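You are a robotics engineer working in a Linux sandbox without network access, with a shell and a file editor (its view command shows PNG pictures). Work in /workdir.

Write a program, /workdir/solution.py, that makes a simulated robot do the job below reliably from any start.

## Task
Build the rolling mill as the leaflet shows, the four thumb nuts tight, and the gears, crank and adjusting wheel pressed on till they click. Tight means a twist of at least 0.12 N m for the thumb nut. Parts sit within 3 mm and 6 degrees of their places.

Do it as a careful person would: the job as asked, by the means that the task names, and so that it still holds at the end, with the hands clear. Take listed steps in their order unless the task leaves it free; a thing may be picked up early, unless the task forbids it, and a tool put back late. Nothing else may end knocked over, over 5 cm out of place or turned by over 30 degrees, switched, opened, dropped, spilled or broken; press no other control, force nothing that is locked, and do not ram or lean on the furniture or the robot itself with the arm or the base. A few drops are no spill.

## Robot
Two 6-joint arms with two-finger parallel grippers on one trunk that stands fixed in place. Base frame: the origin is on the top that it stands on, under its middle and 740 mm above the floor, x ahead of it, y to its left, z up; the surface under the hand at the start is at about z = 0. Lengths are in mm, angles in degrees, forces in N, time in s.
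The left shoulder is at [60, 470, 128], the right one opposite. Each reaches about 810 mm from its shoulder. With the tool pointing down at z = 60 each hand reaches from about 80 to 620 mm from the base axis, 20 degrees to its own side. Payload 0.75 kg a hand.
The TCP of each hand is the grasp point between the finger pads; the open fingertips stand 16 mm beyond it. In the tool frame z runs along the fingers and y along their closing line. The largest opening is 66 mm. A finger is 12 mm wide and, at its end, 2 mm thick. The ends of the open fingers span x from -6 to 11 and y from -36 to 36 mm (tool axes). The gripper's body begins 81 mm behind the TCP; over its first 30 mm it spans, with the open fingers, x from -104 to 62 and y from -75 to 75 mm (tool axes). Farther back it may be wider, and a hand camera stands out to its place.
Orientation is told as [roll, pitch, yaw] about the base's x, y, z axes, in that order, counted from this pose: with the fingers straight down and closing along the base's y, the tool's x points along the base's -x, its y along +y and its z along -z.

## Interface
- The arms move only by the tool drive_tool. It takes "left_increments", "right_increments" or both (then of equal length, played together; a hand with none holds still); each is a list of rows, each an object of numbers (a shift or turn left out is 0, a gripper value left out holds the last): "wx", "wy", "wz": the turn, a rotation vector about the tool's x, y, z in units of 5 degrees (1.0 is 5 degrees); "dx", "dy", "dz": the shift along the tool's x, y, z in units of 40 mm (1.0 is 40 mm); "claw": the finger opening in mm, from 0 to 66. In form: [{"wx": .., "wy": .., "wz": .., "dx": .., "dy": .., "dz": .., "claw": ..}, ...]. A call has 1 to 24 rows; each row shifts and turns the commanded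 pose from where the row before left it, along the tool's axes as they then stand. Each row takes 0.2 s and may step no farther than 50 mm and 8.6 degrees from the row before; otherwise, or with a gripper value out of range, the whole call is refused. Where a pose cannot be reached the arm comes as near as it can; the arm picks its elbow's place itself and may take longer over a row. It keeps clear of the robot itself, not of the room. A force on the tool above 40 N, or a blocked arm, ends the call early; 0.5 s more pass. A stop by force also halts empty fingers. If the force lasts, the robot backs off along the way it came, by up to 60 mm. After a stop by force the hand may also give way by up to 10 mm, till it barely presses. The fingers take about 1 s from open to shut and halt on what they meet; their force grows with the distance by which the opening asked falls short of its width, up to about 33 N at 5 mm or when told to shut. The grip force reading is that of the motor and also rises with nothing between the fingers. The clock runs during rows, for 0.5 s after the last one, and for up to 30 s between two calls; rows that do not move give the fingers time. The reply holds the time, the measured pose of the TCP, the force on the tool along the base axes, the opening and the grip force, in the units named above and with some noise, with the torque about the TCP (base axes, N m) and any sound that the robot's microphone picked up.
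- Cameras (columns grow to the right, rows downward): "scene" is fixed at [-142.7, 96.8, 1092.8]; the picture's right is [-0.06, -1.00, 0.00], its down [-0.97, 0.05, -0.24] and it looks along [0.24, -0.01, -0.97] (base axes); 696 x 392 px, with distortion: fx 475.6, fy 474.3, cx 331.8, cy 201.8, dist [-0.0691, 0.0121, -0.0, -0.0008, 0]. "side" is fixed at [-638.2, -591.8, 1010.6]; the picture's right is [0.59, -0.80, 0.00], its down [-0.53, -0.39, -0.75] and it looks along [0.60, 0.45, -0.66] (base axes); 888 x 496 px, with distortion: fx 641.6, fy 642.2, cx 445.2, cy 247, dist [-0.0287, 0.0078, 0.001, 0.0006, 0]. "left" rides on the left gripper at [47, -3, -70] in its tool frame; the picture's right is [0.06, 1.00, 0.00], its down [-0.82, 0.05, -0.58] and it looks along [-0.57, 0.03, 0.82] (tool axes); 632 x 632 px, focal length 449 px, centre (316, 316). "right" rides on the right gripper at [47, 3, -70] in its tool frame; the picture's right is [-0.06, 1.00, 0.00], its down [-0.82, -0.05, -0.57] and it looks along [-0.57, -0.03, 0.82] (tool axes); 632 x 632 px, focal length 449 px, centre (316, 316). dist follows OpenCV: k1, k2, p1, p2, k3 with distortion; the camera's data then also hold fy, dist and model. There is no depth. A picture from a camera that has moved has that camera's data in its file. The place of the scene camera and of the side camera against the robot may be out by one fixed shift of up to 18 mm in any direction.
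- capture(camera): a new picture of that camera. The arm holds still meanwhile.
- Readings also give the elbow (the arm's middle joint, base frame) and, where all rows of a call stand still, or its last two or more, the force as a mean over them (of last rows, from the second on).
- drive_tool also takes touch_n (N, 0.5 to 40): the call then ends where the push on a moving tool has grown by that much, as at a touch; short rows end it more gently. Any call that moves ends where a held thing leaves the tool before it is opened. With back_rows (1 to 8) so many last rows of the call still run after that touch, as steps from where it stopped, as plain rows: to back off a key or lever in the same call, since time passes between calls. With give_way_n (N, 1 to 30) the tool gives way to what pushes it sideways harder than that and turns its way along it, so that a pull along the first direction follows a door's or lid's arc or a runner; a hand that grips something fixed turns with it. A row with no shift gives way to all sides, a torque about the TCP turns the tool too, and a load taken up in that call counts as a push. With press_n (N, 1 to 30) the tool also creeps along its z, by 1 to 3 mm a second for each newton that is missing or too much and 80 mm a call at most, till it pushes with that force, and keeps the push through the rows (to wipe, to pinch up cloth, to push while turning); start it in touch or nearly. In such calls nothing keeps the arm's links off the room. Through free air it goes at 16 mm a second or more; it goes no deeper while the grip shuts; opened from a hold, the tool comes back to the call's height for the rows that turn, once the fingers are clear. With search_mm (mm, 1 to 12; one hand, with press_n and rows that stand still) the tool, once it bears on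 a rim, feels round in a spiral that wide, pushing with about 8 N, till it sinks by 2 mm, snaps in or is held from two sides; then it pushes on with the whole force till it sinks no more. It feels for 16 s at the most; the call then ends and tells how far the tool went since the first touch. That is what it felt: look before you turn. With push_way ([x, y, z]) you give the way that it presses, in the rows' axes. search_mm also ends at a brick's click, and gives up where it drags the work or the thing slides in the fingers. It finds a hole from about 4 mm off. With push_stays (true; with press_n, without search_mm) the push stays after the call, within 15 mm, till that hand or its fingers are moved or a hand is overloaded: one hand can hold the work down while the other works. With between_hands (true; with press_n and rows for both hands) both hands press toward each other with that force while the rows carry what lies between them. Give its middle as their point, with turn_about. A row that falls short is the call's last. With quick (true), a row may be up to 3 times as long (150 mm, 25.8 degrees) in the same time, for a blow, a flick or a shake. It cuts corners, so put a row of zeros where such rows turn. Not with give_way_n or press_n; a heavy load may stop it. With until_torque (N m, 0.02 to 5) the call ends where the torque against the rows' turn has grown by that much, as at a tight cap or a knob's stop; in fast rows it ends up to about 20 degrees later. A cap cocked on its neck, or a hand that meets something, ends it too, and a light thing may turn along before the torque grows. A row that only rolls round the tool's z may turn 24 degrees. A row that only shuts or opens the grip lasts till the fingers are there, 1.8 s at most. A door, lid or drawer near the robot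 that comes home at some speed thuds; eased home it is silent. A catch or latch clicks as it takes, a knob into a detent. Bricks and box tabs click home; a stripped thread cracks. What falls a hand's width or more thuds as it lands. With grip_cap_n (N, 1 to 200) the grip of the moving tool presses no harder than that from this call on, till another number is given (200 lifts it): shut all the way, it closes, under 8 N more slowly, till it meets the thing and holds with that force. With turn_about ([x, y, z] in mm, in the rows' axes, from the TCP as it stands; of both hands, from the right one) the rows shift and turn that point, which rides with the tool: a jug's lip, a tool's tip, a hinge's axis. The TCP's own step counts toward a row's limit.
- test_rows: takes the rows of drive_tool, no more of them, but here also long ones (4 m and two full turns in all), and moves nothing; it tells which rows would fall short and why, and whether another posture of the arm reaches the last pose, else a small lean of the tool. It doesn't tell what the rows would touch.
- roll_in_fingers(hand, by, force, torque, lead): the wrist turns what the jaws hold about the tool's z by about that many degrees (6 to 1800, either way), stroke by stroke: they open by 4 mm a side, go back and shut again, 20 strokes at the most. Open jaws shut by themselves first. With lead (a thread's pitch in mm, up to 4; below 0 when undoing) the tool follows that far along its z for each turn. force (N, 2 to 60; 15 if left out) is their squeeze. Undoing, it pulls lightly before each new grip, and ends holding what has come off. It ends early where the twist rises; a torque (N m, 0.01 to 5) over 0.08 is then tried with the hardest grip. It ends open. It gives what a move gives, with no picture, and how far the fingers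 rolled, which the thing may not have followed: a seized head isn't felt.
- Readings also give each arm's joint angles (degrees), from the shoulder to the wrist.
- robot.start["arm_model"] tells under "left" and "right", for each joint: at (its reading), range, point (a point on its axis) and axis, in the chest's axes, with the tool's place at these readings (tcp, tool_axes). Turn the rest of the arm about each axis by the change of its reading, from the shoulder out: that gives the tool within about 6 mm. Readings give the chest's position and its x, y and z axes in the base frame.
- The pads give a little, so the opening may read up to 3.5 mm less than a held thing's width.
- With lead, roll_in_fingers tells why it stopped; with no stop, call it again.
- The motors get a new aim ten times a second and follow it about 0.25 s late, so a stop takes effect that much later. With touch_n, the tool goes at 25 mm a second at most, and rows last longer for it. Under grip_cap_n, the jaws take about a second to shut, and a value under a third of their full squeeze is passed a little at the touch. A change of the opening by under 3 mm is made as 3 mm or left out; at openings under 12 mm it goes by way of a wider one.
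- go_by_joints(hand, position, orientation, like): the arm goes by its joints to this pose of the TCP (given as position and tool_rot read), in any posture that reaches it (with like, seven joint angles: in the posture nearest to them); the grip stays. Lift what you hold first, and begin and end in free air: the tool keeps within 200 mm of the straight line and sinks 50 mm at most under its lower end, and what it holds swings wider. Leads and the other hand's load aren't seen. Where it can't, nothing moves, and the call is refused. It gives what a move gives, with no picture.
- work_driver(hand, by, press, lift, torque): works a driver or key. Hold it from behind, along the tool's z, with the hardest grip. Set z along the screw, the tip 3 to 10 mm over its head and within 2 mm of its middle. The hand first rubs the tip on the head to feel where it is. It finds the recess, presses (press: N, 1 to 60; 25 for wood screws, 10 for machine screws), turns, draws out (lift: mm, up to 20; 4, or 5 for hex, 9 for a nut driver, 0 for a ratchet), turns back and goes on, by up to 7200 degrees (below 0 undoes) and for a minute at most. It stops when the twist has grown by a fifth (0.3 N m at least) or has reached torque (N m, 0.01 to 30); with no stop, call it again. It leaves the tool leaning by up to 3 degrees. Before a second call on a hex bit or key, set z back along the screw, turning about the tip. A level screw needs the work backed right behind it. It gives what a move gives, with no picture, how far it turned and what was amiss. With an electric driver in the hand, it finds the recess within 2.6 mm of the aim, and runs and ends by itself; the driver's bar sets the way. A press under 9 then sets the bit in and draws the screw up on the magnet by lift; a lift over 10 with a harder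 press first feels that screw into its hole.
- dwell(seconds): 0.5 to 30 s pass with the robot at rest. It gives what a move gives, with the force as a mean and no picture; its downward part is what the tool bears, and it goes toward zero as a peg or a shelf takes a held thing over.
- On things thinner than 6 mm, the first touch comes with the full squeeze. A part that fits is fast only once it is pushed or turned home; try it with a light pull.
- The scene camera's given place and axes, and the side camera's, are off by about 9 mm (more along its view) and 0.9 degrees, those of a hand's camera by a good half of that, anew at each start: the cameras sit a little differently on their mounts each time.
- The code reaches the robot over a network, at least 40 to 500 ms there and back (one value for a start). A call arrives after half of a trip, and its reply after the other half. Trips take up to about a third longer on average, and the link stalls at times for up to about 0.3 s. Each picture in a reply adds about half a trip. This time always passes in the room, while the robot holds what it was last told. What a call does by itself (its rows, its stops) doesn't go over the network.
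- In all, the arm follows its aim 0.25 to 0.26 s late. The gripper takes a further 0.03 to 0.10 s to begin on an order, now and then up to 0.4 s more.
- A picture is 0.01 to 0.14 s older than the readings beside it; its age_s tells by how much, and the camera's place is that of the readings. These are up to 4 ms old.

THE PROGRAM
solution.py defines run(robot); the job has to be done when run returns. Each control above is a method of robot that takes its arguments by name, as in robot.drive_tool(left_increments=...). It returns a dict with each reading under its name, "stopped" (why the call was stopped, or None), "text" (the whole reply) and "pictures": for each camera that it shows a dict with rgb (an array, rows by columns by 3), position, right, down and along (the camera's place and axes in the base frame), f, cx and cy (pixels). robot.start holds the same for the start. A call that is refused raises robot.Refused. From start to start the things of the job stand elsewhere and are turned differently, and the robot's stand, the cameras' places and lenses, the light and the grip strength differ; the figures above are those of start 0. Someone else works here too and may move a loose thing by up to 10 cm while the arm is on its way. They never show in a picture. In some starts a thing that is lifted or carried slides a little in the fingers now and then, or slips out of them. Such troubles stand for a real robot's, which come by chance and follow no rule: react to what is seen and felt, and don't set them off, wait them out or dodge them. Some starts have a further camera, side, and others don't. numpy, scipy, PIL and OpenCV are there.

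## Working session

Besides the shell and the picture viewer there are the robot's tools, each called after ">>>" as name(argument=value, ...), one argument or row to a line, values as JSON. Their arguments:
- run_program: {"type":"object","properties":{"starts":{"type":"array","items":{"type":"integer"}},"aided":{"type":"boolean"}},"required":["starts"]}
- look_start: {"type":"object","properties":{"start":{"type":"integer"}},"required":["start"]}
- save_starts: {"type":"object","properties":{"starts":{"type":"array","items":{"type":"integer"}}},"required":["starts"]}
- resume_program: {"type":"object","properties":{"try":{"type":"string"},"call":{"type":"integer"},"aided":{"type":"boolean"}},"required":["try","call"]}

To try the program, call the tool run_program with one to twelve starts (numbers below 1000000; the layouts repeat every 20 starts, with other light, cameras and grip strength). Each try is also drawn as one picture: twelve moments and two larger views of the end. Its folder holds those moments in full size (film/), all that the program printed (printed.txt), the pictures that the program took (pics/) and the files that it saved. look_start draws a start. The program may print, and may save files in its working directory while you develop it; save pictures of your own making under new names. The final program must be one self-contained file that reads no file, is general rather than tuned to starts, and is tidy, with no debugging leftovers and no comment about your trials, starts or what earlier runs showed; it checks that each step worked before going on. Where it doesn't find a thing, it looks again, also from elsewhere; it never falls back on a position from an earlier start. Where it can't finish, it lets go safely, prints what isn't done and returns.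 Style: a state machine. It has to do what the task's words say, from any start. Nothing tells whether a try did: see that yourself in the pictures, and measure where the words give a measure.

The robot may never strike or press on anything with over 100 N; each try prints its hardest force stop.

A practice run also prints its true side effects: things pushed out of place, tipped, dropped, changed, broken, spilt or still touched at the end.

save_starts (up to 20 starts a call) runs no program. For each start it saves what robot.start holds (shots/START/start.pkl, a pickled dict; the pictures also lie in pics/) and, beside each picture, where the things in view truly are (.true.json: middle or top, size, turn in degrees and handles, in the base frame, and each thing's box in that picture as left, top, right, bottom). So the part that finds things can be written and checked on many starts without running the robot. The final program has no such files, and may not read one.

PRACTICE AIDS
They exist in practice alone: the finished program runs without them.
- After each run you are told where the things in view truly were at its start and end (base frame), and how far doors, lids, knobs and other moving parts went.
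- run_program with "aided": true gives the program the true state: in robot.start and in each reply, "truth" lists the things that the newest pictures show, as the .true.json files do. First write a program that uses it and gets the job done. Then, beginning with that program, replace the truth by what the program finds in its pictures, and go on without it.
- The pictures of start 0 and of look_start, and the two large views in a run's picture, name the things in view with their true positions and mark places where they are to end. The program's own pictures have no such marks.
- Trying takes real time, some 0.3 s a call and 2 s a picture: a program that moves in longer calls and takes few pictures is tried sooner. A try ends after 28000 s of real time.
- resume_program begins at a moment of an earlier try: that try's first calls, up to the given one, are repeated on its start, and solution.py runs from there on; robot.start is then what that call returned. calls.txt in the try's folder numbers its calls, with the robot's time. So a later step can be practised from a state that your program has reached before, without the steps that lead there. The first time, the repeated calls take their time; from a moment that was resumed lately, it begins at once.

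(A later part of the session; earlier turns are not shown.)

```bash
cd /workdir; cat src/70_bench* src/80_steps*
```

```text
# ---------------------------------------------------------------- the bench: looking and getting about

RESTING_DOUBT = spread(4, 4, 0.4, 0.15, 0.15, 6)
STRAY_DOUBT = spread(4, 4, 3, 1.5, 1.5, 6)
PUSHED_DOUBT = spread(7, 7, 0, 0, 0, 7)
MARGIN = 14.0
ELBOW_ROOM = 552.0
DETOURS = (0, 35), (0, 80), (0, 140), (50, 20), (60, 90), (130, 60), (130, 140)
WORK_AREA = (-100, -440), (440, 440)
LOOKOUTS = [np.array([x, y, 10.0]) for x in (90, 260) for y in (-330, -150, 150, 330)]
STOCK = {BEARING: 2, SPACER: 2, PRESSURE: 2, YOKE: 1, CRANK: 1, NUT: 4, WHEEL: 1, GEAR: 2, GROOVED: 1, PLAIN: 1}
TRAYS = {"left": (BEARING, SPACER, PRESSURE, YOKE), "right": (CRANK, NUT, WHEEL, GEAR, GROOVED, PLAIN)}
USUAL_HEADINGS = range(-114, -65, 6)


def fixtures():
    """The robot's mast and arm bases, and the room that is left to the leaflet behind the work."""
    mast, bases, leaflet = Shape(), Shape(), Shape()
    mast.rods += [(2, np.array([5.0, 0, 0]), 55, 55), (2, np.array([0.0, 0, 55]), 70, 42)]
    mast.rods += [(2, np.array([-0.25 * (z - 125), 0, z]), 50, 34) for z in range(125, 500, 50)]
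    for y in (-470, 470):
        bases.rods += [(2, np.array([60.0, y, 0]), 25, 100), (2, np.array([60.0, y, 25]), 140, 60)]
    for z in range(0, 250, 25):
        leaflet.solid((330 + 0.42 * z, -230, z), (480, 300, z + 25))
    return mast, bases, leaflet


def viewpoint(target, distance, bearing, tilt=0.0):
    """The tool's pose from which the camera sees `target` just beyond the fingertips, looking toward `bearing`."""
    sight = apply(LENS, distance * unit(np.array([0, -0.2, 1])))
    return shift(*target) @ turn(Z, bearing) @ turn(Y, -tilt) @ DOWNWARD @ shift(*-sight)


class Bench:
    """The things on the bench, and the two hands that look at them and move among them."""

    def __init__(self, robot):
        self.belief = Belief()
        self.hands = {side: Hand(robot, side, self.belief) for side in ("left", "right")}
        self.fixtures = fixtures()
        self.frame, self.frame_moved = None, False
        self.things, self.last_lost = [], None

    def view(self, hand, shot=None):
        return hand.view(*(shot or hand.photo()))

    def stage(self, view, hand, but=None):
        """Tells a view where its camera is now believed to be, and what stands in the way."""
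        view.pose = hand.camera.pose
        view.standing = [(thing.kind.shape, thing.pose) for thing in self.things if thing is not but]

    def sight(self, view, hand, thing, stray=None):
        """Finds a thing near where it is expected and learns from it; None if the view doesn't show that place.

        With the doubt `stray`, it is also sought where it may have got to by a push or a slip.
        """
        self.stage(view, hand, thing)
        _, known, noise = self.belief.relation(hand.camera, thing)
        doubt = known + noise + spread(0.3, 0.3, 0.3, 0.1, 0.1, 0.1)
        fit = view.locate(thing.kind.shape, thing.pose, doubt)
        if fit.seen < 100:
            return None
        if stray is not None:
            other = view.locate(thing.kind.shape, thing.pose, doubt + stray)
            if other.seen > 100 and other.score > max(fit.score + 2.6 / np.sqrt(other.seen), thing.kind.least - 0.1):
                thing.fade(1.0, stray)
                fit = other
        found = bool(fit.score > thing.kind.least - (0.25 if thing is hand.held else 0.12))
        if found:
            self.belief.learn(hand.camera, thing, fit)
        return found

    def sight_mill(self, view, hand):
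        """Learns from the frame and from what is built into it."""
        found = [self.sight(view, hand, self.frame, 0.3 * PUSHED_DOUBT)]
        found += [self.sight(view, hand, thing) for thing in self.things if thing.built_in]
        self.frame_moved = found.count(False) > found.count(True)
        if self.frame_moved:
            raise Setback("the mill is not where it was")

    def inspect(self, hand, thing, stray):
        """Whether a thing on the mill is found, from where the hand is or else from another side."""
        target = thing.pose[:3, 3]
        for swing in (None, 0, 50, -50):
            shot = hand.photo() if swing is None else self.look_from(hand, target, 210, self.bearing(hand, target) + swing, 10)
            if shot is not None:
                view = self.view(hand, shot)
                self.sight(view, hand, self.frame)
                if self.sight(view, hand, thing, stray):
                    return True
        return False

    def discover(self, view, hand, kinds, level, headings, doubt):
        """Admits the parts that a view shows and that are still missing, each as the kind that fits it best."""
        self.stage(view, hand)
        found = []
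        for kind in filter(self.missing, kinds):
            angles = [angle for angle in headings if angle < min(headings) + max(kind.period, 1)]
            for pose in view.search(kind, *WORK_AREA, level, angles, 3 + 2 * STOCK[kind]):
                rates = carried(inverse(pose)) @ self.belief.rates(hand.camera)
                fit = view.locate(kind.shape, pose, doubt + rates @ self.belief.doubt @ rates.T)
                if fit.seen > 120 and view.bears_out(kind, fit):
                    found.append((kind, fit))
        taken = [(thing.kind.shape, thing.pose) for thing in self.things]
        for kind, fit in sorted(found, key=lambda entry: -entry[1].score * entry[1].seen ** 0.1):
            core = apply(fit.pose, kind.shape.core)
            if all(shape.distance(apply(inverse(pose), core)).min() > 0 for shape, pose in taken):
                taken.append((kind.shape, fit.pose))
                if self.missing(kind):
                    self.things.append(Thing(self.belief, kind))
                    self.place(hand, self.things[-1], fit, level, doubt)

    def place(self, hand, thing, fit, level, doubt):
        """Takes a thing to rest on a level, where a fit has it."""
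        pose = shift(*fit.pose[:2, 3], level + thing.kind.rest) @ turn(Z, heading(fit.pose))
        thing.attach(None, pose, doubt + spread(30, 30, 0, 0, 0, 0))
        self.belief.learn(hand.camera, thing, fit)

    def forget(self, thing):
        if thing in self.things:
            self.things.remove(thing)
            self.last_lost = np.r_[thing.pose[:2, 3], 10]

    def loose(self, kind):
        return [thing for thing in self.things if thing.kind is kind and not thing.built_in]

    def missing(self, kind):
        return STOCK[kind] - sum(thing.kind is kind for thing in self.things)

    def clearances(self, hand, postures, hull, but=None):
        """For each posture, how far a hull stays from each obstacle."""
        chains = [hand.joints.chain(posture + hand.joints.local) for posture in postures]
        points, radii = np.array([apply(chain[-1], hull[:, :3]) for chain in chains]), hull[:, 3]
        columns = [[ELBOW_ROOM - chain[2][1, 3] for chain in chains], np.min(points[..., 2] - radii, axis=1) - TRAY_FLOOR]
        obstacles = [(shape, np.eye(4)) for shape in self.fixtures]
        obstacles += [(thing.kind.shape, thing.pose) for thing in self.things if thing not in (hand.held, but)]
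        for shape, pose in obstacles:
            columns.append(np.min(shape.distance(apply(inverse(pose), points)) - radii, axis=1))
        return np.column_stack(columns)

    def crowding(self, hand, pose, hull=None, but=None):
        """How badly a pose falls short of keeping clear of everything; infinite if it can't be reached."""
        posture = hand.posture(pose)
        if posture is None:
            return np.inf
        gaps = self.clearances(hand, [posture], hand.hull() if hull is None else hull, but)
        return np.sum(np.maximum(MARGIN - gaps, 0) ** 2)

    def roomiest(self, hand, poses):
        """The first of some poses that keeps clear, else the least crowded."""
        return min(poses, key=lambda pose: self.crowding(hand, pose))

    def route(self, hand, goal):
        """Postures from here to a pose, along the shortest of many detours that keeps clear."""
        first, last, hull = hand.wanted, hand.posture(goal), hand.hull()
        if last is None:
            raise Setback(f"a pose is out of the {hand.side} arm's reach")
        needed = np.minimum(self.clearances(hand, [first, last], hull).min(axis=0) - 1, MARGIN)
        stops = [first]
        for share, (ahead, up) in itertools.product((0, 0.15, 0.35, 0.6, 0.85, 1), DETOURS):
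            posture = first + share * (last - first)
            stops.append(hand.posture(shift(ahead, 0, up) @ hand.pose_at(posture), posture))
        stops = [posture for posture in stops if posture is not None] + [last]
        poses, end = [hand.pose_at(posture) for posture in stops], len(stops) - 1

        @functools.cache
        def leg(a, b):
            gap, angle = apart(poses[a], poses[b])
            count = int(max(gap / 24, angle / 7, np.abs(stops[b] - stops[a]).max() / 7)) + 1
            path = list(np.linspace(stops[a], stops[b], count + 1)[1:])
            return np.maximum(needed - self.clearances(hand, path, hull).min(axis=0), 0).sum(), path

        ways = [list(zip((0, *via), (*via, end))) for count in range(3) for via in itertools.combinations(range(1, end), count)]
        ways.sort(key=lambda way: sum(np.linalg.norm((poses[a] - poses[b])[:3, 3]) + 10 for a, b in way))
        way = next((way for way in ways if all(leg(a, b)[0] == 0 for a, b in way)), None)
        way = way or min(ways, key=lambda way: sum(leg(a, b)[0] for a, b in way))
        return [posture for a, b in way for posture in leg(a, b)[1]]

    def travel(self, hand, goal, claw=None):
        if hand.adrift:
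            hand.resume()
        path = self.route(hand, goal)
        hand.steer(path, claw)
        if min(abs(posture[4]) for posture in path) < 30:
            hand.settle()

    def bearing(self, hand, target):
        return np.degrees(np.arctan2(*(target - hand.joints.shoulder)[1::-1]))

    def park(self, hand):
        self.travel(hand, shift(310, -400 * hand.joints.sign, 230) @ DOWNWARD)

    def look_from(self, hand, target, distance, bearing, tilt=0.0):
        """A picture of a place from a given side; None where the hand can't go."""
        pose = viewpoint(target, distance, bearing, tilt)
        if self.crowding(hand, pose) > 0:
            return None
        self.travel(hand, pose)
        return hand.photo()

    def find_frame(self, view, hand):
        """Finds the frame in a view of an arm whose errors are still unknown."""
        self.stage(view, hand, self.frame)
        fits = []
        for pose in view.search(PLINTH, (30, -140), (330, 170), 0, range(-180, 0, 6), 6):
            rates = carried(inverse(pose)) @ self.belief.rates(hand.camera)
            doubt = RESTING_DOUBT + rates @ self.belief.doubt @ rates.T
            rough = view.fit(PLINTH.shape, pose, doubt, blurs=(10, 8, 6, 5, 4, 3, 2, 2))
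            fits.append(view.fit(FRAME.shape, pose, doubt, rough.pose, blurs=(6, 5, 4, 3, 2, 1.5, 1, 1, 0.8)))
        best = max(fits, key=lambda fit: fit.score, default=None)
        if best is None or best.score < 0.5 or best.seen < 600:
            return False
        if self.frame is None:
            self.frame, self.frame_moved = Thing(self.belief, FRAME), True
            self.things.append(self.frame)
        if self.frame_moved:
            self.place(hand, self.frame, best, 0, spread(0, 0, 0.3, 0.1, 0.1, 20))
        else:
            self.belief.learn(hand.camera, self.frame, best)
        self.frame_moved = False
        return True

    def calibrate(self, hand):
        """Looks at the frame from several sides, which tells its place and the arm's errors."""
        target, sightings = np.array([165.0, 25, 50]), 0
        for distance, swing, tilt in ((310, 0, 0), (280, 0, 25), (250, -35, -10), (250, 35, -10), (230, -75, 0),
                                      (230, 75, 0), (200, 0, 12)):
            shot = self.look_from(hand, target, distance, self.bearing(hand, target) + swing, tilt)
            if shot is None:
                continue
            if not hand.mounted and hand.held is None:
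                hand.find_mount(shot[0])
            view = self.view(hand, shot)
            if (sightings and self.sight(view, hand, self.frame)) or self.find_frame(view, hand):
                target, sightings = apply(self.frame.pose, 65 * Z), sightings + 1
        if sightings < 3:
            raise Setback(f"the {hand.side} camera does not find the frame")

    def take_stock(self, hand):
        """Looks over a hand's tray till its parts are all found."""
        side = -hand.joints.sign
        for x, bearing in ((100, 0), (190, 0), (200, -35 * side), (90, -60 * side)):
            shot = self.look_from(hand, np.array([x, 235 * side, 15]), 270, bearing, -22)
            if shot is None:
                continue
            view = self.view(hand, shot)
            for thing in self.things:
                self.sight(view, hand, thing)
            self.discover(view, hand, TRAYS[hand.side], TRAY_FLOOR, USUAL_HEADINGS, RESTING_DOUBT)
            if not any(map(self.missing, TRAYS[hand.side])):
                break

    def lookouts(self):
        """Places to look for missing parts, beginning where the last one went missing."""
        if self.last_lost is None:
            return LOOKOUTS
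        return sorted(LOOKOUTS + [self.last_lost], key=lambda spot: np.linalg.norm(spot - self.last_lost))

    def look_for_strays(self, hand, spot, attempt):
        """Looks for missing parts round a spot, however they are turned, from a side that changes with each attempt."""
        swings = np.roll([0, 40, -40, 80, -80], 1 - max(attempt, 1))
        for swing, distance in itertools.product(swings, (270, 330)):
            shot = self.look_from(hand, spot, distance, self.bearing(hand, spot) + swing, -22)
            if shot is not None:
                view = self.view(hand, shot)
                for thing in self.things:
                    self.sight(view, hand, thing)
                self.discover(view, hand, STOCK, TRAY_FLOOR / 2, range(-180, 180, 6), STRAY_DOUBT)
                return
# ---------------------------------------------------------------- the leaflet

@dataclasses.dataclass
class Hold:
    """How a kind of part is gripped: its width, the fingertips' height on it, and the tool's possible turns."""
    width: float
    tip: float
    bearings: tuple = (0,)
    pitches: tuple = (0,)

    def grips(self):
        """The tool's poses in the part's axes."""
        return [shift(z=self.tip + 4.2 * abs(np.sin(np.radians(pitch)))) @ turn(Z, bearing) @ turn(Y, pitch)
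                @ DOWNWARD @ shift(-PAD, 0, -FINGERTIP) for bearing, pitch in itertools.product(self.bearings, self.pitches)]


HOLDS = {BEARING: Hold(18, 4, (90,)), SPACER: Hold(18, 16.5, (90,)), PRESSURE: Hold(18, 12, (90,)), YOKE: Hold(30, 2),
         PLAIN: Hold(32, -5, (180,)), GROOVED: Hold(32, -5, (180,)), NUT: Hold(21, 2.5),
         GEAR: Hold(32, 2, pitches=(14, 20, 27, 34)), CRANK: Hold(HUB_WIDTH, 3, (180, 162, 198), (14, 20, 27, 34)),
         WHEEL: Hold(44, 13, pitches=(0, -12, -22, 12, 22))}


@dataclasses.dataclass(eq=False)
class Step:
    """A part goes along its own -z to a seat in the frame's axes, where it is laid, screwed, pressed or handed over.

    It is guided over the last `stroke` of that way, is clear of everything at `reach`, and is let
    go `early` where the fingers have no room to go on.
    """
    kind: Kind
    side: str
    seat: np.ndarray
    stroke: float
    reach: float
    early: float = 0.0
    manner: str = "lay"


def over_posts(kind, x, level, early=0.0):
    return Step(kind, "left", shift(x, 0, level), POST_TOP - level, POST_TOP - level, early)


def into_bearings(kind, level):
    return Step(kind, "right", shift(z=level), 16, POST_TOP + 16 - level)


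def onto_thread(x, y):
    return Step(NUT, "right" if x > 0 else "left", shift(x, y, NUT_SEAT), POST_TOP - NUT_SEAT, 15, manner="screw")


def onto_shaft(kind, start, tip, level):
    return Step(kind, "right", shift(start, 0, level) @ turn(Y, 90), tip - start, tip - start, manner="press")


def handover(side):
    """Rests a nut on the yoke, where both hands reach it."""
    return Step(NUT, side, shift(25, 0, YOKE_TOP), 0, 22, manner="rest")


def leaflet():
    return [over_posts(BEARING, 40, 50), over_posts(BEARING, -40, 50), into_bearings(PLAIN, 70),
            over_posts(SPACER, 40, 70, 1.0), over_posts(SPACER, -40, 70, 1.0), into_bearings(GROOVED, 103),
            over_posts(PRESSURE, 40, 103, 4.5), over_posts(PRESSURE, -40, 103, 4.5), over_posts(YOKE, 0, 124),
            *(onto_thread(x, y) for x, y in POSTS),
            onto_shaft(GEAR, 51, 81.5, 70), onto_shaft(GEAR, 51, 64.7, 103), onto_shaft(CRANK, 65, 81.5, 70),
            Step(WHEEL, "right", shift(z=144), 12, 12, manner="press")]


def alike(kind):
    """The turns about its z that leave a part as it was."""
    return [turn(Z, angle) for angle in range(0, 360, int(kind.period) or 15)]
```

```bash
cd /workdir; cat src/90_machine*
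```

```text
# ---------------------------------------------------------------- the state machine

HELD_DOUBT = spread(1.5, 1.0, 1.5, 1.5, 3.0, 1.5)
SEATED_DOUBT = spread(0.5, 0.5, 1.5, 0.7, 0.7, 0.7)
LEEWAY = {"lay": (2.5, 2.5), "screw": (2.5, 2.5), "press": (2.5, 4.5), "rest": (9, 3)}  # across and along the seat's axis
FULL_ROLL = 160
BINDING, TIGHT = 0.16, 0.19  # N m; a reading of the twist includes up to 0.07 of the wrist's friction
HARDEST_PUSH = 34.0
PATIENCE = 8


class Assembly:
    """Takes the leaflet's steps in order.  Each state is a method that returns the next one.

    survey > choose > reach > grasp > carry > align > insert > release > check > choose ... > finish
    A nut goes from insert by screw, stroke, regrip and tighten to release, a push fit by press,
    and a gear by shift_grip before that.
    A setback in any state leads to recover, from there to carry, regrip, put_down, search or
    choose, and to give_up if a step has too many.
    """

    def __init__(self, robot):
        self.robot, self.bench, self.steps = robot, Bench(robot), leaflet()
        self.hand = self.bench.hands["left"]
        self.part = self.grip = self.seat = self.origin = None
        self.setbacks = self.strokes = 0
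        self.surveyed = self.bound = self.fast = False

    def run(self, state):
        while state is not None:
            try:
                state = state()
            except (Setback, self.robot.Refused) as setback:
                print(f"Setback in {state.__name__}: {setback}")
                self.setbacks += 1
                state = self.recover if self.setbacks <= PATIENCE else self.give_up

    # -------- planning

    @property
    def step(self):
        return self.steps[0]

    def use(self, hand):
        if hand is not self.hand:
            self.bench.park(self.hand)
        self.hand = hand

    def awkwardness(self, hand, poses, width, but=None, roll=0):
        """How crowded some poses of a hand are, how nearly they straighten elbow and wrist, and how far they twist the wrist."""
        cost = sum(self.bench.crowding(hand, pose, hand.hull(width), but) for pose in poses)
        if np.isinf(cost):
            return cost
        postures = np.array([hand.posture(pose) for pose in poses])
        cost += np.sum(np.maximum([36, 45] - np.abs(postures[:, [2, 4]]), 0) ** 2 / [10, 40])
        return cost + np.sum((postures[0, [3, 5]] - [0, hand.joints.sign * roll]) ** 2) / 1600

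    def sweep(self, hand):
        """The ends of the longest range over which a hand's wrist may roll at the step's seat."""
        rolls = np.arange(-FULL_ROLL, FULL_ROLL + 1, 20)
        angles = hand.joints.solve(self.bench.frame.pose @ self.step.seat @ DOWNWARD @ shift(z=-FINGERTIP), False)
        if angles is None:
            raise Setback(f"a post is out of the {hand.side} arm's reach")
        postures = [np.r_[(angles - hand.joints.local)[:5], hand.joints.sign * roll] for roll in rolls]
        gaps = self.bench.clearances(hand, postures, BODY)[:, 1:].min(axis=1)
        clear = gaps >= min(6, np.median(gaps))
        runs = [rolls[list(run)] for free, run in itertools.groupby(range(len(rolls)), clear.__getitem__) if free]
        return max(runs, key=len)[[0, -1]]

    def best_seat(self, hand, grip):
        """Of the step's equal seats, the one that suits a grip best, and its awkwardness."""
        step, options = self.step, []
        roll = self.sweep(hand)[0] + 15 if step.manner == "screw" else 0
        for seat in (step.seat @ spin for spin in alike(step.kind)):
            poses = [self.bench.frame.pose @ seat @ shift(z=height) @ grip for height in (step.early, step.reach + 8)]
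            options.append((self.awkwardness(hand, poses, HOLDS[step.kind].width + 8, self.part, roll), seat))
        return min(options, key=lambda option: option[0])

    def best_pick(self, hand):
        """The loose part of the step's kind that suits a hand best, and the grip on it; None if it reaches none."""
        hold, loose, options = HOLDS[self.step.kind], self.bench.loose(self.step.kind), []
        for upright in hold.grips():
            grips, at_seat = [spin @ upright for spin in alike(self.step.kind)], self.best_seat(hand, upright)[0]
            for part in [part for part in loose if part.parent is self.bench.frame] or loose:
                costs = [self.awkwardness(hand, [part.pose @ grip], hold.width + 14, part) for grip in grips]
                options.append((min(costs) + at_seat, part, grips[np.argmin(costs)]))
        cost, *pick = min(options, key=lambda option: option[0], default=(np.inf,))
        return None if np.isinf(cost) else pick

    # -------- where the part is

    def before_grip(self, height):
        """The tool's pose so far short of its grip on the part."""
        return self.part.pose @ shift(z=height) @ self.grip

    def before_seat(self, height):
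        """The tool's pose that holds the part so far short of its seat."""
        return self.bench.frame.pose @ self.seat @ shift(z=height) @ inverse(self.part.local)

    def off_seat(self):
        """Where the part is, in its seat's axes."""
        return to_twist(inverse(self.bench.frame.pose @ self.seat) @ self.part.pose)

    def off_nut(self):
        """The way from the fingertips to where they take the nut on its thread, in the tool's axes."""
        spot = apply(self.bench.frame.pose @ self.seat, max(self.off_seat()[2] - 1.5, 2.5) * Z)
        return apply(inverse(self.hand.tool.pose), spot) - [PAD, 0, FINGERTIP]

    @property
    def way(self):
        return -(self.bench.frame.pose @ self.seat)[:3, 2]

    @property
    def guided(self):
        """Whether the part is on its posts or its shaft."""
        if self.seat is None or self.part not in self.bench.things:
            return False
        return np.hypot(*self.off_seat()[:2]) < 12 and self.off_seat()[2] < self.step.reach + 2

    @property
    def gripped(self):
        return -5 < self.hand.width - HOLDS[self.part.kind].width < 2.5

    @property
    def held_doubt(self):
        return carried(self.grip) @ HELD_DOUBT @ carried(self.grip).T

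    def lost(self, why):
        self.bench.forget(self.part)
        return Setback(f"the {self.part.kind.name} {why}")

    def spot(self):
        """A new look at the part where it lies."""
        if not self.bench.sight(self.bench.view(self.hand), self.hand, self.part, PUSHED_DOUBT):
            raise self.lost("is not where it was")

    def feel(self, view):
        """Sees how the part lies in the fingers, where it may have slid."""
        self.part.fade(1.0, 0.05 * self.held_doubt)
        if not (self.gripped and self.bench.sight(view, self.hand, self.part, 6 * self.held_doubt)):
            raise Setback(f"the {self.part.kind.name} is not seen in the fingers")

    def watch(self):
        """A new look at the held part and at the mill."""
        view = self.bench.view(self.hand)
        self.feel(view)
        self.bench.sight_mill(view, self.hand)

    # -------- states: fetching a part

    def survey(self):
        """Finds the frame and the parts, and learns each arm's errors."""
        for side in ("right", "left"):
            self.use(self.bench.hands[side])
            self.bench.calibrate(self.hand)
            self.bench.take_stock(self.hand)
        self.surveyed = True
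        return self.search

    def search(self):
        """Looks for missing parts, from new sides after each setback."""
        bench = self.bench
        for spot in bench.lookouts():
            if not any(map(bench.missing, STOCK)):
                break
            self.use(bench.hands["left" if spot[1] > 0 else "right"])
            bench.look_for_strays(self.hand, spot, self.setbacks)
        return self.choose

    def choose(self):
        """Picks the part for the next step and the way to grip it."""
        self.part = self.seat = None
        if not self.steps:
            return self.finish
        hand = self.bench.hands[self.step.side]
        pick = self.best_pick(hand)
        if pick is None and self.step.manner == "screw":
            self.steps.insert(0, handover("right" if hand.side == "left" else "left"))
            return self.choose
        if pick is None:
            raise Setback(f"there is no {self.step.kind.name} within reach")
        self.use(hand)
        self.part, self.grip = pick
        return self.reach

    def reach(self):
        """Brings the open fingers down round the part, looking again on the way."""
        bench, hand, part = self.bench, self.hand, self.part
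        bench.travel(hand, bench.roomiest(hand, [self.before_grip(height) for height in (70, 55, 44, 36)]), claw=66)
        part.fade(1.0, spread(2, 2, 0, 0, 0, 3))
        self.spot()
        hand.glide(self.before_grip(30), claw=HOLDS[part.kind].width + 14)
        hand.creep([self.before_grip(23)])
        self.spot()
        hand.creep([self.before_grip(height) for height in (16, 9, 4, 0)])
        return self.grasp

    def grasp(self):
        """Shuts the fingers on the part, lifts it, and sees how it lies in them."""
        hand, part = self.hand, self.part
        hand.grip(0)
        if not self.gripped:
            raise self.lost("is not between the fingers")
        self.origin, hand.held = part.pose, part
        part.attach(hand.tool, inverse(self.grip), self.held_doubt)
        hand.glide(shift(*30 * self.origin[:3, 2]) @ hand.tool.pose)
        hand.tool.fade(0.7, 0.5 * SLACK_DOUBT)
        self.feel(self.bench.view(hand))
        return self.carry

    # -------- states: building it in

    def carry(self):
        """Takes the part to just before its place."""
        bench, hand = self.bench, self.hand
        self.seat, self.fast = self.best_seat(hand, inverse(self.part.local))[1], False
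        bench.travel(hand, bench.roomiest(hand, [self.before_seat(self.step.reach + spare) for spare in (28, 22, 16, 11, 6)]))
        return self.align

    def align(self):
        """Lines the part up as it advances to just before its guide."""
        hand, stroke = self.hand, self.step.stroke
        for tries_left in (3, 2, 1, 0):
            for gaps in ((78, 56, 36, 22, 16, 12), (9, 6, 3.5, 1.2)):
                self.watch()
                hand.creep([self.before_seat(stroke + gap) for gap in gaps if stroke + gap < self.off_seat()[2] - 1])
            if np.hypot(*self.off_seat()[:2]) < 1.1 or not tries_left:
                return self.insert
            hand.glide(self.before_seat(stroke + 20), step=8)

    def insert(self):
        """Slides the part along its guide to its seat."""
        hand, step = self.hand, self.step
        hand.heard = ""
        hand.feed(self.before_seat(step.stroke - 4 if step.manner == "screw" else step.early), self.way)
        self.watch()
        depth, state = {"screw": (step.stroke + 2, self.screw), "press": (step.stroke - 4, self.press)}.get(
            step.manner, (step.early + 4, self.release))
        if self.off_seat()[2] > depth:
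            raise Setback(f"the {step.kind.name} is held up on its way in")
        return self.shift_grip if step.kind is GEAR else state

    def shift_grip(self):
        """Moves the fingertips from a gear's rim to its face, where they neither slip nor meet the blocks."""
        hand, height = self.hand, self.off_seat()[2]
        hand.bear(np.zeros(3))
        hand.grip(HOLDS[GEAR].width + 8)
        self.part.local = self.part.local @ shift(z=HOLDS[GEAR].tip - GEAR_FACE)
        hand.glide(self.before_seat(height + 4), step=4)
        hand.grip(HUB_WIDTH + 2.5)
        hand.feed(self.before_seat(0), self.way)
        return self.press

    def press(self):
        """Pushes harder and harder till the part clicks home, but not on once the mill gives way."""
        hand = self.hand
        for force in range(3, 40, 3):
            if hand.clicked or -hand.felt @ self.way > HARDEST_PUSH or self.off_seat()[2] < -4:
                break
            hand.bear(force * self.way)
        self.fast = hand.clicked
        if not self.fast:
            hand.bear(np.zeros(3))
            raise Setback(f"the {self.part.kind.name} does not click")
        return self.release

    def screw(self):
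        """Leaves the nut to its thread."""
        self.hand.bear(1.5 * self.way)
        self.part.attach(self.bench.frame, self.seat @ shift(z=self.off_seat()[2]), SEATED_DOUBT)
        self.hand.held, self.strokes = None, 0
        return self.stroke

    def stroke(self):
        """Turns the nut till the wrist is at its end or the nut binds; slowly where it may."""
        hand = self.hand
        self.strokes += 1
        if self.strokes > 30:
            raise Setback("the thumb nut does not come tight")
        stop = hand.roll(0, self.sweep(hand)[1], 8 if self.off_seat()[2] < 2.4 else 24, until_torque=BINDING)
        self.bound = stop is not None and "torque" in stop
        return self.regrip

    def regrip(self):
        """Opens the fingers, rolls them back, sees how far the nut has got, and centres them on it."""
        bench, hand = self.bench, self.hand
        if np.hypot(*self.off_nut()[:2]) > 6:
            hand.nudge(-18 * Z)
        hand.roll(HOLDS[NUT].width + 10, self.sweep(hand)[0], 24)
        view = bench.view(hand)
        self.part.fade(1.0, spread(0.1, 0.1, 1.5, 0.1, 0.1, 0))
        bench.sight(view, hand, bench.frame)
        if not bench.sight(view, hand, self.part, 9 * SEATED_DOUBT):
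            return self.release
        for _ in range(8):
            way = self.off_nut()
            if np.all(np.abs(way) < [1.5, 2.5, 2.2]):
                break
            hand.nudge(0.7 * way * [1, 1, np.hypot(*way[:2]) < 4])
        return self.tighten if self.bound else self.stroke

    def tighten(self):
        """Twists a nut that has bound as hard as the pads can, and measures that twist."""
        hand, twists = self.hand, []
        for _ in range(3):
            hand.roll(0, hand.rolled + 4, 2)
            twists.append(hand.twist)
        self.bound, self.fast = False, np.median(twists) > TIGHT
        return self.release if self.fast else self.regrip

    def release(self):
        """Lets go of the part, and backs the fingers off along its guide."""
        hand, part, step = self.hand, self.part, self.step
        height = self.off_seat()[2]
        if hand.held:
            hand.bear(np.zeros(3))
            stays = step.manner in ("screw", "press") and not self.fast
            part.attach(self.bench.frame, self.seat @ shift(z=height * stays), SEATED_DOUBT)
        hand.held = None
        hand.grip(HOLDS[part.kind].width + 10)
        hand.glide(shift(*-max(step.reach + 8 - height, 20) * self.way) @ hand.tool.pose)
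        hand.tool.fade(0.7, 0.5 * SLACK_DOUBT)
        return self.check

    def check(self):
        """Sees that the part sits in its place."""
        part, manner = self.part, self.step.manner
        self.hand.grip(66)
        if not self.bench.inspect(self.hand, part, 9 * SEATED_DOUBT):
            raise self.lost("is not seen in its place")
        off, (across, along) = self.off_seat(), LEEWAY[manner]
        if np.hypot(*off[:2]) > across or abs(off[2]) > along or (manner in ("screw", "press") and not self.fast):
            raise Setback(f"the {part.kind.name} is not home")
        part.built_in, self.setbacks = manner != "rest", 0
        self.steps.pop(0)
        return self.choose

    def finish(self):
        self.bench.park(self.hand)
        print("The rolling mill is built.")

    # -------- states: setbacks

    def recover(self):
        """Backs the hand off; then goes on with the part that it still holds, or sees where that has got to."""
        bench, hand, part = self.bench, self.hand, self.part
        hand.rest()
        if hand.held and not self.gripped:
            if self.guided:
                return self.release
            hand.held = None
            bench.forget(part)
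        if hand.held is None and hand.width < 60:
            hand.grip(min(max(hand.width, 22) + 10, 66))
        if hand.held and self.guided:
            hand.glide(self.before_seat(self.step.reach + 12), step=6)
        elif hand.tool.pose[2, 3] < 220:
            hand.glide(shift(*25 * (-hand.tool.pose[:3, 2])) @ hand.tool.pose)
        if not self.surveyed:
            return self.survey
        if bench.frame_moved:
            bench.calibrate(hand)
        if hand.held:
            return self.carry if self.setbacks % 3 else self.put_down
        if self.guided and self.step.manner == "screw":
            bench.travel(hand, bench.frame.pose @ self.seat @ shift(z=26) @ self.grip)
            return self.regrip
        return self.search

    def put_down(self):
        """Sets the held part back where it came from."""
        hand, part = self.hand, self.part
        place, way = self.origin @ inverse(part.local), -self.origin[:3, 2]
        self.bench.travel(hand, shift(*-36 * way) @ place)
        hand.creep([shift(*-height * way) @ place for height in (24, 14)])
        hand.feed(place, way)
        hand.bear(np.zeros(3))
        hand.grip(min(hand.width + 12, 66))
        hand.held = None
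        part.attach(None, self.origin, RESTING_DOUBT)
        hand.glide(shift(*-36 * way) @ place)
        return self.choose

    def give_up(self):
        """Lets go safely, takes the hand clear, and tells what is left to do."""
        hand = self.hand
        hand.rest()
        with contextlib.suppress(Setback, self.robot.Refused):
            if hand.held and self.gripped:
                if self.guided:
                    hand.glide(self.before_seat(self.step.reach + 12), step=6)
                self.put_down()
        with contextlib.suppress(Setback, self.robot.Refused):
            hand.grip(min(hand.width + 12, 66))
            hand.glide(hand.tool.pose @ shift(z=-25))
            self.bench.park(hand)
        left = [step.kind.name for step in self.steps if step.manner != "rest"]
        print("Not done: " + ", ".join(left) if left else "The rolling mill is built, but the arm is not parked.")


def run(robot):
    assembly = Assembly(robot)
    assembly.run(assembly.survey)
```

```bash
cd /workdir; cat dev/hooks.py dev/build.py dev/x_run.py dev/x_skip.py dev/offline.py dev/ed.py dev/replay.py
```

```text
# ======== dev hooks
import time, pickle, traceback, os
np.set_printoptions(precision=2,suppress=True,linewidth=200)
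LOG=open('log.txt','w'); T0=time.time(); DBG=dict(n=0,view=None,truth=None,calls=0,items=[],shots=[])
def log(*a):
    print('[%4d %4.0f]'%(DBG['calls'],time.time()-T0),*a,file=LOG,flush=True)
class Spy:
    def __init__(s,r): s._r=r; s.start=r.start; s.Refused=r.Refused; DBG['truth']=r.start.get('truth')
    def __getattr__(s,n):
        f=getattr(s._r,n)
        def g(**k):
            DBG['calls']+=1
            r=f(**k)
            if r.get('truth'): DBG['truth']=r['truth']
            extra=[l for l in r['text'].splitlines() if not l.startswith(('t:','left_','right_','chest','left joints','right joints','truth'))]
            if extra and n!='capture': log('  <%s>'%n,' | '.join(extra)[:400])
            DBG['last']=r
            return r
        return g
def flush_view():
    v=DBG['view']
    if v is None: return
    im=cv2.resize((255*(v.rgb/255.)**.7).astype(np.uint8),None,fx=1.5,fy=1.5,interpolation=cv2.INTER_CUBIC)
    for c in cv2.findContours(v.blind,cv2.RETR_LIST,cv2.CHAIN_APPROX_SIMPLE)[0]: cv2.polylines(im,[(c*1.5).astype(np.int32)],True,(0,80,255),1)
    for px,t in DBG['items']:
        for u,k in zip(px,t):
            q=(u+.5)*1.5-.5; cv2.circle(im,(int(q[0]*8),int(q[1]*8)),5,(0,255,0) if k>.5 else (255,0,255),-1,cv2.LINE_8,3)
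    cv2.imwrite('v%04d.jpg'%v.call,im[::-1,::-1,::-1],[1,88]); DBG['items']=[]; DBG['view']=None
def mark(v,shape,pose):
    P,A,rows=v.visible(shape,pose)
    if len(P):
        px,n,_,_=v.linearise(pose,P,A); DBG['items'].append((px,v.match(px,n,shape.table[rows,13],.8)[1]))
def wrap(cls,name):
    def deco(fn):
        old=getattr(cls,name); setattr(cls,name,lambda *a,**k: fn(old,*a,**k)); return fn
    return deco
@wrap(Hand,'view')
def _(old,self,*a):
    flush_view(); v=old(self,*a); v.call=DBG['calls']; DBG['view']=v; return v
@wrap(View,'locate')
def _(old,self,shape,prior,doubt):
    f=old(self,shape,prior,doubt); DBG.setdefault('fits',[]).append((f,prior)); return f
@wrap(Bench,'sight')
def _(old,self,view,hand,thing,*a,**k):
    DBG['fits']=[]; r=old(self,view,hand,thing,*a,**k); fs=DBG['fits']; (f,prior),more=fs[0],''
    if len(fs)>1:
        more='alt %.2f'%fs[1][0].score
        if fs[1][0].seen>100 and fs[1][0].score>max(f.score+2.6/np.sqrt(fs[1][0].seen),thing.kind.least-.1): more='STRAYED (narrow %.2f)'%f.score; f=fs[1][0]
    if r is not None: mark(view,thing.kind.shape,f.pose); log('   sight',hand.side[0],thing.kind.name,r,'%.2f %4.0f'%(f.score,f.seen),to_twist(inverse(prior)@f.pose),more)
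    return r
@wrap(Bench,'place')
def _(old,self,hand,t,fit,*a,**k):
    mark(DBG['view'],t.kind.shape,fit.pose); old(self,hand,t,fit,*a,**k)
    log('   admit',t.kind.name,'%.2f %4.0f'%(fit.score,fit.seen),t.pose[:3,3],'%.1f'%heading(t.pose))
@wrap(Hand,'roll')
def _(old,self,claw,*a,**k):
    r=old(self,claw,*a,**k); m=DBG['m']
    log('   roll claw',claw,'-> %.0f'%self.rolled,'T %.2f'%self.twist,'w',self.width,'F',self.felt,'off',m.off_nut(),'nut %.1f'%m.off_seat()[2],'t',DBG['last']['t']); return r
@wrap(Hand,'nudge')
def _(old,self,*a,**k):
    old(self,*a,**k); log('   nudge',DBG['m'].off_nut())
@wrap(Hand,'bear')
def _(old,self,f):
    old(self,f); m=DBG['m']; log('   bear %.0f'%np.linalg.norm(f),'F',self.felt,m.off_seat() if m.seat is not None else '')
@wrap(Hand,'creep')
def _(old,self,goals,*a,**k):
    r=old(self,goals,*a,**k)
    if goals:
        w=np.eye(4) if self.held is None else self.held.local
        log('   creep',self.side[0],len(goals),'off',to_twist(inverse(goals[-1]@w)@self.tool.pose@w).round(1))
    return r
@wrap(Bench,'travel')
def _(old,self,hand,goal,*a,**k):
    r=old(self,hand,goal,*a,**k); log('   travel',hand.side[0],goal[:3,3],'off',to_twist(inverse(goal)@hand.tool.pose),'q',hand.joints.read.round(0)); return r
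def dev_run(robot,main):
    try: main(Spy(robot))
    except Exception:
        log(traceback.format_exc()); print(traceback.format_exc()[-900:])
    finally: flush_view(); print('real %.0f s, %d calls'%(time.time()-T0,DBG['calls']))
@wrap(Hand,'drive')
def _(old,self,*a,**k):
    try: return old(self,*a,**k)
    finally:
        r=DBG['last']; ARM.append((DBG['calls'],self.side,DBG.get('state'),self.held.kind.name if self.held else None,self.wanted+self.lead+self.slack-self.sag(self.wanted),self.joints.read,np.sign(self.slack),self.wanted,r.get(self.side+'_wrist_force'),r.get(self.side+'_wrist_torque'),self.lead))
        if DBG.get('feeding'): log('     feed lag',to_twist(inverse(self.pose_at(self.wanted)@self.held.local)@self.tool.pose@self.held.local).round(1) if self.held else '','dq',(self.wanted-self.joints.read).round(1),'F',r.get(self.side+'_wrist_force'))
ARM=[]
@wrap(Hand,'feed')
def _(old,self,goal,*a,**k):
    DBG['feeding']=1
    try: r=old(self,goal,*a,**k)
    finally: DBG['feeding']=0
    return r
@wrap(Hand,'grip')
def _(old,self,w):
    old(self,w); log('   grip',w,'->',self.width,DBG['last'].get(self.side+'_gripper_force'))
import io, sys, types, base64, zlib
def _shared():
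    d={n:v for n,v in globals().items() if isinstance(v,(Kind,type))}
    return d
def save_state(m,name):
    ids={id(v):n for n,v in _shared().items() if isinstance(v,Kind)}
    objs=[]; index={}
    class P(pickle.Pickler):
        def persistent_id(s,o):
            if id(o) in ids: return ('g',ids[id(o)])
            if isinstance(o,Spy): return ('robot',)
            if isinstance(o,(Assembly,Bench,Belief,Node,Hand,Step)):
                if id(o) not in index: index[id(o)]=len(objs); objs.append(o)
                return ('o',index[id(o)],type(o).__name__)
    blobs=[]; index[id(m)]=0; objs.append(m)
    while len(blobs)<len(objs):
        f=io.BytesIO(); P(f).dump({k:v for k,v in vars(objs[len(blobs)]).items() if k not in('fixtures',)}); blobs.append(f.getvalue())
    open('s%04d_%s.bin'%(DBG['calls'],name),'wb').write(zlib.compress(pickle.dumps((name,blobs))))
def load_state(robot,data):
    name,blobs=pickle.loads(zlib.decompress(base64.b64decode(data))); fresh=Assembly(robot); objs={0:fresh}
    class U(pickle.Unpickler):
        def persistent_load(s,p):
            if p[0]=='g': return globals()[p[1]]
            if p[0]=='robot': return robot
            if p[1] not in objs: c=globals()[p[2]]; objs[p[1]]=c.__new__(c)
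            return objs[p[1]]
    like={Assembly:dict(vars(fresh),surveyed=True),Bench:dict(vars(fresh.bench)),Hand:dict(vars(fresh.bench.hands['left']),adrift=False,mounted=True),Thing:dict(vars(Thing(Belief(),NUT)))}
    for i,b in enumerate(blobs):
        d=U(io.BytesIO(b)).load(); vars(objs[i]).update({**like.get(type(objs[i]),{}),**d})
    new=leaflet(); rest=[s for s in fresh.steps if s.manner=='rest']; n=len(fresh.steps)-len(rest)
    fresh.steps=[handover(s.side) for s in rest]+new[len(new)-n:]
    return fresh,getattr(fresh,name)
STATES='survey search choose reach grasp carry align insert shift_grip press screw stroke regrip tighten release check finish recover put_down give_up'.split()
def _state(name):
    old=getattr(Assembly,name)
    def f(m):
        DBG['state']=name; extra=''
        if name in('choose','carry','align','insert','screw','press','recover','search'): save_state(m,name)
        if m.part is not None and m.part.parent is m.hand.tool: extra='inhand %s'%to_twist(m.part.local@m.grip)
        if m.part is not None and m.seat is not None and name in('insert','screw','press','release','choose'): extra+=' off seat %s'%m.off_seat()
        if name not in('stroke','regrip'): log('==',name,m.step.kind.name if m.steps else '',extra)
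        try: return old(m)
        except Exception as e:
            log('SETBACK',name,m.step.kind.name if m.steps else '',repr(e))
            if DBG.get('halt') and DBG['halt'](m): print('halted',name,e); return None
            raise
    f.__name__=name; setattr(Assembly,name,f)
for _n in STATES: _state(_n)
def machine(robot,prepare=None):
    if 'STATE' in globals(): m,st=load_state(robot,STATE); DBG['calls']=STATE_CALL
    else: m=Assembly(robot); st=m.survey
    DBG['m']=m
    if prepare: st=prepare(m) or st
    try: m.run(st)
    finally: pickle.dump(ARM,open('arm.pkl','wb'))
"""build.py [dev files...] [runs/X/sNNNN_state.bin]: src/* (+ dev hooks) -> solution.py"""
import glob,sys,base64,os
s=''.join(open(f).read().rstrip()+'\n\n\n' for f in sorted(glob.glob('/workdir/src/*.py')))
for f in sys.argv[1:]:
    if f.endswith('.bin'): s+='STATE=%r\nSTATE_CALL=%d\n'%(base64.b64encode(open(f,'rb').read()),int(os.path.basename(f)[1:5]))
    else: s+=open('/workdir/dev/'+f).read()+'\n\n'
open('/workdir/solution.py','w').write(s.rstrip()+'\n')
print(len(s.splitlines()),'lines')
def run(robot): dev_run(robot,machine)
def run(robot):
    def prep(m):
        m.steps=m.steps[:1]+[s for s in m.steps[1:] if s.kind is not NUT]
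        m.seat=m.step.seat@turn(Z,heading(m.seat))
        DBG['halt']=lambda m: m.setbacks>=2
    dev_run(robot,lambda r: machine(r,prep))
"""offline: load a saved state of a run.  from offline import *"""
import glob,pickle,base64,json,os
os.chdir('/tmp')
exec(''.join(open(f).read()+'\n\n' for f in sorted(glob.glob('/workdir/src/*.py'))))
exec(open('/workdir/dev/hooks.py').read())
class R: start=pickle.load(open('/workdir/shots/0/start.pkl','rb')); Refused=Exception
def state(f): return load_state(R,base64.b64encode(open(f,'rb').read()))[0]
def pic(f):
    d=json.load(open(f[:-4]+'.json')); d['rgb']=cv2.imread(f)[...,::-1].copy(); return d
def captures(run):
    """call number -> picture file, for the captures of a (resumed) run"""
    calls=[int(l.split()[0]) for l in open(run+'/calls.txt') if 'capture' in l]
    pics=sorted(glob.glob(run+'/pics/*.png'),key=lambda f:int(os.path.basename(f).split('_')[0]))
    return dict(zip(calls[::-1],pics[::-1]))
def reading(h,p,like=None):
    pose=shift(*p['position']); pose[:3,:3]=Rotation.from_matrix(np.column_stack([p[w] for w in('right','down','along')])).as_matrix()
    return h.joints.nearest(pose@inverse(turn(Z,h.joints.sign*LENS_SKEW)@LENS),h.joints.read if like is None else like)
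def merged(bench):
    s=Shape(1.7); 
    for t in bench.things:
        if t is bench.frame or (t.built_in and t.kind not in(NUT,GEAR)):
            T=inverse(bench.frame.pose)@t.pose; a=t.kind.shape.table.copy()
            a[:,:3]=apply(T,a[:,:3]); a[:,3:6]=a[:,3:6]@T[:3,:3].T; a[:,6:9]=a[:,6:9]@T[:3,:3].T; a[:,12]+=0 if not s.runs else s.runs[-1][:,12].max()+1
            s.runs.append(a)
    return s
def sub(f,a,b):
    import glob
    f=glob.glob('/workdir/src/'+f+'*')[0] if f[:2].isdigit() else '/workdir/'+f
    s=open(f).read(); assert s.count(a)==1,(f,s.count(a),a); open(f,'w').write(s.replace(a,b))
exec(open('/workdir/dev/base.py').read()); src('10','20','30','40','50','55','60','70')
import json,glob
KINDS={k.name:k for k in (BEARING,SPACER,PRESSURE,PLAIN,GROOVED,YOKE,NUT,GEAR,CRANK,WHEEL,FRAME)}
def truth(n):
    out=[]
    for t in json.load(open(f'/workdir/shots/{n%20}/pics/000_scene.true.json'))['things']:
        k=KINDS.get(t['name'],FRAME); yaw=t['yaw']
        if k in(PLAIN,GROOVED): T=shift(*t['centre'])@turn(Z,yaw-90)@shift(-15 if k is PLAIN else -6.5)
        else: T=shift(*t['centre'][:2],0 if k is FRAME else 6)@turn(Z,yaw)
        out.append((k,T))
    return out
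def load(n):
    st,rec=pickle.load(open(glob.glob(f'/workdir/runs/009_start{n}/rec.pkl')[0],'rb'))
    class R: start=st
    b=Bench(R); return b,rec
def cal(b,h,rec,say=False):
    found=False
    for i,(side,ph,p,r,w) in enumerate([x for x in rec if x[0]==h.side and x[1]=='frame']):
        if i==0: h.find_mount(p)
        v=b.view(h,(p,r)); t=time.time()
        a=found and b.sight(v,h,b.frame); c=a or b.find_frame(v,h); found=found or c
        if say: print('s' if a else 'F' if c else 'x',end='')
    if say: print(' ',end='')
STARTS=[20,23,24,26,29,33,35,38]
```

```bash
cd /workdir; ls runs/027_start28 | head -80 | tr '\n' ' '; echo; grep -n "gear" runs/027_start28/log.txt | grep -v "sight r gear True .* \[ *-\?0\.0" | cut -c1-170 | awk 'NR<=90'
```

```text
arm.pkl calls.txt film film.png log.txt pics printed.txt s0494_screw.bin s0537_choose.bin s0551_carry.bin s0553_align.bin s0559_insert.bin s0571_press.bin s0580_choose.bin s0593_carry.bin s0595_align.bin s0613_insert.bin s0617_recover.bin s0618_carry.bin s0620_align.bin s0647_insert.bin s0659_press.bin s0667_choose.bin s0680_carry.bin s0682_align.bin s0700_insert.bin s0706_press.bin s0714_choose.bin s0727_carry.bin s0728_align.bin s0746_insert.bin s0756_press.bin s0765_choose.bin solution.py v0498.jpg v0504.jpg v0509.jpg v0512.jpg v0515.jpg v0518.jpg v0522.jpg v0526.jpg v0537.jpg v0541.jpg v0544.jpg v0551.jpg v0554.jpg v0555.jpg v0565.jpg v0580.jpg v0583.jpg v0586.jpg v0593.jpg v0596.jpg v0600.jpg v0606.jpg v0609.jpg v0617.jpg v0621.jpg v0625.jpg v0631.jpg v0634.jpg v0640.jpg v0643.jpg v0652.jpg v0667.jpg v0670.jpg v0673.jpg v0680.jpg v0683.jpg v0687.jpg v0693.jpg v0696.jpg v0706.jpg v0714.jpg v0717.jpg v0720.jpg v0727.jpg v0729.jpg v0733.jpg 
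56:[ 537  302] == choose gear  off seat [-0.05  0.26 -0.24  1.11  1.01 -0.  ]
58:[ 539  308] == reach gear 
60:[ 541  312]    sight r gear True 0.56  886 [ 1.24 -1.9   0.55 -0.02  0.02 -9.3 ] alt 0.56
64:[ 548  318] == grasp gear 
66:[ 551  323]    sight r gear True 0.57 1290 [ 0.61  0.37  0.32 -5.28  1.65  0.03] alt 0.57
67:[ 551  323] == carry gear inhand [-2.27  0.03 -0.29  1.15  5.4   0.38]
69:[ 553  351] == align gear inhand [-2.27  0.03 -0.29  1.15  5.4   0.38]
70:[ 554  353]    sight r gear True 0.46 1300 [-0.11  0.05 -0.36 -0.39  0.43 -0.  ] alt 0.48
83:[ 559  362] == insert gear inhand [-2.48  0.15 -0.24  0.83  6.07  0.33] off seat [-0.58  0.27 32.05 -0.17 -0.13 -0.08]
89:[ 565  397]    sight r gear True 0.48 1060 [ 0.12 -0.01 -0.29 -1.33  0.48 -0.02] alt 0.48
97:[ 565  398] == shift_grip gear inhand [-2.92  0.14 -0.08  1.05  7.44  0.43]
103:[ 571  435] == press gear inhand [-4.22  0.02  5.78  1.05  7.44  0.43] off seat [ 0.22 -3.97  0.76 -0.82 -0.17 -0.16]
109:[ 575  477] == release gear inhand [-4.22  0.02  5.78  1.05  7.44  0.43] off seat [-0.84 -8.22 -1.12 -1.99  0.42 -0.03]
112:[ 578  495] == check gear 
115:[ 580  499]    sight r gear True 0.52  955 [-0.95 -1.19  1.65 -0.4  -0.03 -0.01] alt 0.50
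116:[ 580  499] == choose gear  off seat [-0.71 -0.89  1.48 -0.33 -0.06 -0.  ]
117:[ 580  500] == reach gear 
119:[ 583  512]    sight r gear True 0.61  874 [ 0.84 -0.92  1.3  -0.06 -0.01  2.83] alt 0.61
121:[ 586  516]    sight r gear True 0.61 1248 [ 0.41 -0.04  0.16 -0.06  0.05 -1.3 ] alt 0.61
123:[ 590  520] == grasp gear 
125:[ 593  526]    sight r gear True 0.61 1217 [ 1.55  0.88 -0.91  4.03 -7.6  -0.  ] alt 0.63
126:[ 593  526] == carry gear inhand [ 1.06 -0.21  0.52 -1.78 -8.38 -0.71]
128:[ 595  542] == align gear inhand [ 1.06 -0.21  0.52 -1.78 -8.38 -0.71]
129:[ 596  545]    sight r gear True 0.48 1248 [-3.37 -1.04 -0.58  0.37  1.22  0.06] alt 0.53
131:[ 596  545]    sight r gear True 0.45  936 [ 0.75  1.14 -0.53 -0.23  0.93  0.01] 
138:[ 600  554]    sight r gear True 0.54 1249 [-0.47 -0.13  0.27 -0.19 -0.1  -0.53] alt 0.57
147:[ 606  567]    sight r gear True 0.52 1246 [-0.15 -0.1  -0.28  0.01  0.03 -0.02] alt 0.58
158:[ 609  574]    sight r gear True 0.53 1047 [-0.18 -0.17 -0.2   0.17  0.25 -0.  ] 
165:[ 613  581] == insert gear inhand [ 3.37 -0.49  2.86 -2.27 -7.11 -0.34] off seat [-0.53  0.46 15.28  0.15  0.05 -0.  ]
169:[ 617  598]    sight r gear True 0.57 1270 [-1.65 -0.35 -0.44 -0.27 -0.91 -0.02] alt 0.58
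177:[ 617  598] SETBACK insert gear Setback('the gear is held up on its way in')
178:[ 617  598] == recover gear inhand [ 4.7  -0.27  3.81 -1.86 -7.89 -0.1 ]
179:[ 618  610] == carry gear inhand [ 4.7  -0.27  3.81 -1.86 -7.89 -0.1 ]
181:[ 620  613] == align gear inhand [ 4.7  -0.27  3.81 -1.86 -7.89 -0.1 ]
182:[ 621  615]    sight r gear True 0.42 1270 [-0.43 -0.11  0.81  0.03 -0.22 -0.  ] alt 0.45
191:[ 625  622]    sight r gear True 0.47 1266 [-0.12 -0.16  0.5  -0.42  0.05 -0.1 ] alt 0.50
193:[ 625  623]    sight r gear True 0.53 1070 [-0.13 -0.06  0.24 -0.06  0.2  -0.  ] 
202:[ 631  634]    sight r gear True 0.49 1096 [-0.25  0.08  0.29  0.01  0.06 -0.01] 
211:[ 634  641]    sight r gear True 0.54 1012 [ 0.1  -0.19  0.38 -0.02  0.1   0.  ] 
229:[ 643  659]    sight r gear True 0.52  956 [-0.26  0.01  0.16 -0.03  0.14 -0.  ] 
236:[ 647  666] == insert gear inhand [ 5.69 -0.34  3.07 -1.94 -8.59  0.08] off seat [ 0.02 -0.23 14.29 -0.19 -0.08  0.02]
241:[ 652  695]    sight r gear True 0.59 1273 [ 0.19 -0.03 -0.9  -0.31 -0.38  0.17] alt 0.60
243:[ 652  696]    sight r gear True 0.49 1070 [-0.18 -0.19 -0.16  0.06  0.08 -0.  ] 
249:[ 652  696] == shift_grip gear inhand [ 5.35 -0.25  3.57 -1.54 -8.89  0.09]
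256:[ 659  732] == press gear inhand [ 2.45 -0.11  8.82 -1.54 -8.89  0.09] off seat [-1.15 -0.06  0.76 -0.82  0.01 -0.7 ]
261:[ 662  763] == release gear inhand [ 2.45 -0.11  8.82 -1.54 -8.89  0.09] off seat [-0.7  -0.73 -2.43 -0.91 -0.2   0.08]
264:[ 665  779] == check gear 
267:[ 667  782]    sight r gear True 0.55 1121 [-0.93  0.29 -2.94  0.39 -0.37  0.14] alt 0.58
283:[ 683  818]    sight r gear False 0.42  172 [ 0.02 -0.08  0.   -0.01  0.01 -0.  ] 
284:[ 683  819]    sight r gear True 0.49  427 [ 0.49 -0.28  0.65 -0.25  0.23  0.  ] 
291:[ 687  826]    sight r gear True 0.58  845 [ 0.52 -0.02  1.17  0.5  -0.22 -0.  ] 
299:[ 693  836]    sight r gear False 0.28  183 [-0.43 -0.38  0.09 -0.05  0.   -0.  ] 
300:[ 693  836]    sight r gear True 0.49  513 [ 0.17  0.32  0.71 -0.1  -0.56  0.02] 
307:[ 696  841]    sight r gear True 0.56  772 [ 0.38 -0.42  0.14  0.06 -0.   -0.01] 
321:[ 706  867]    sight r gear False 0.32  218 [-0.38 -0.58  0.69 -0.01  0.07 -0.  ] 
```

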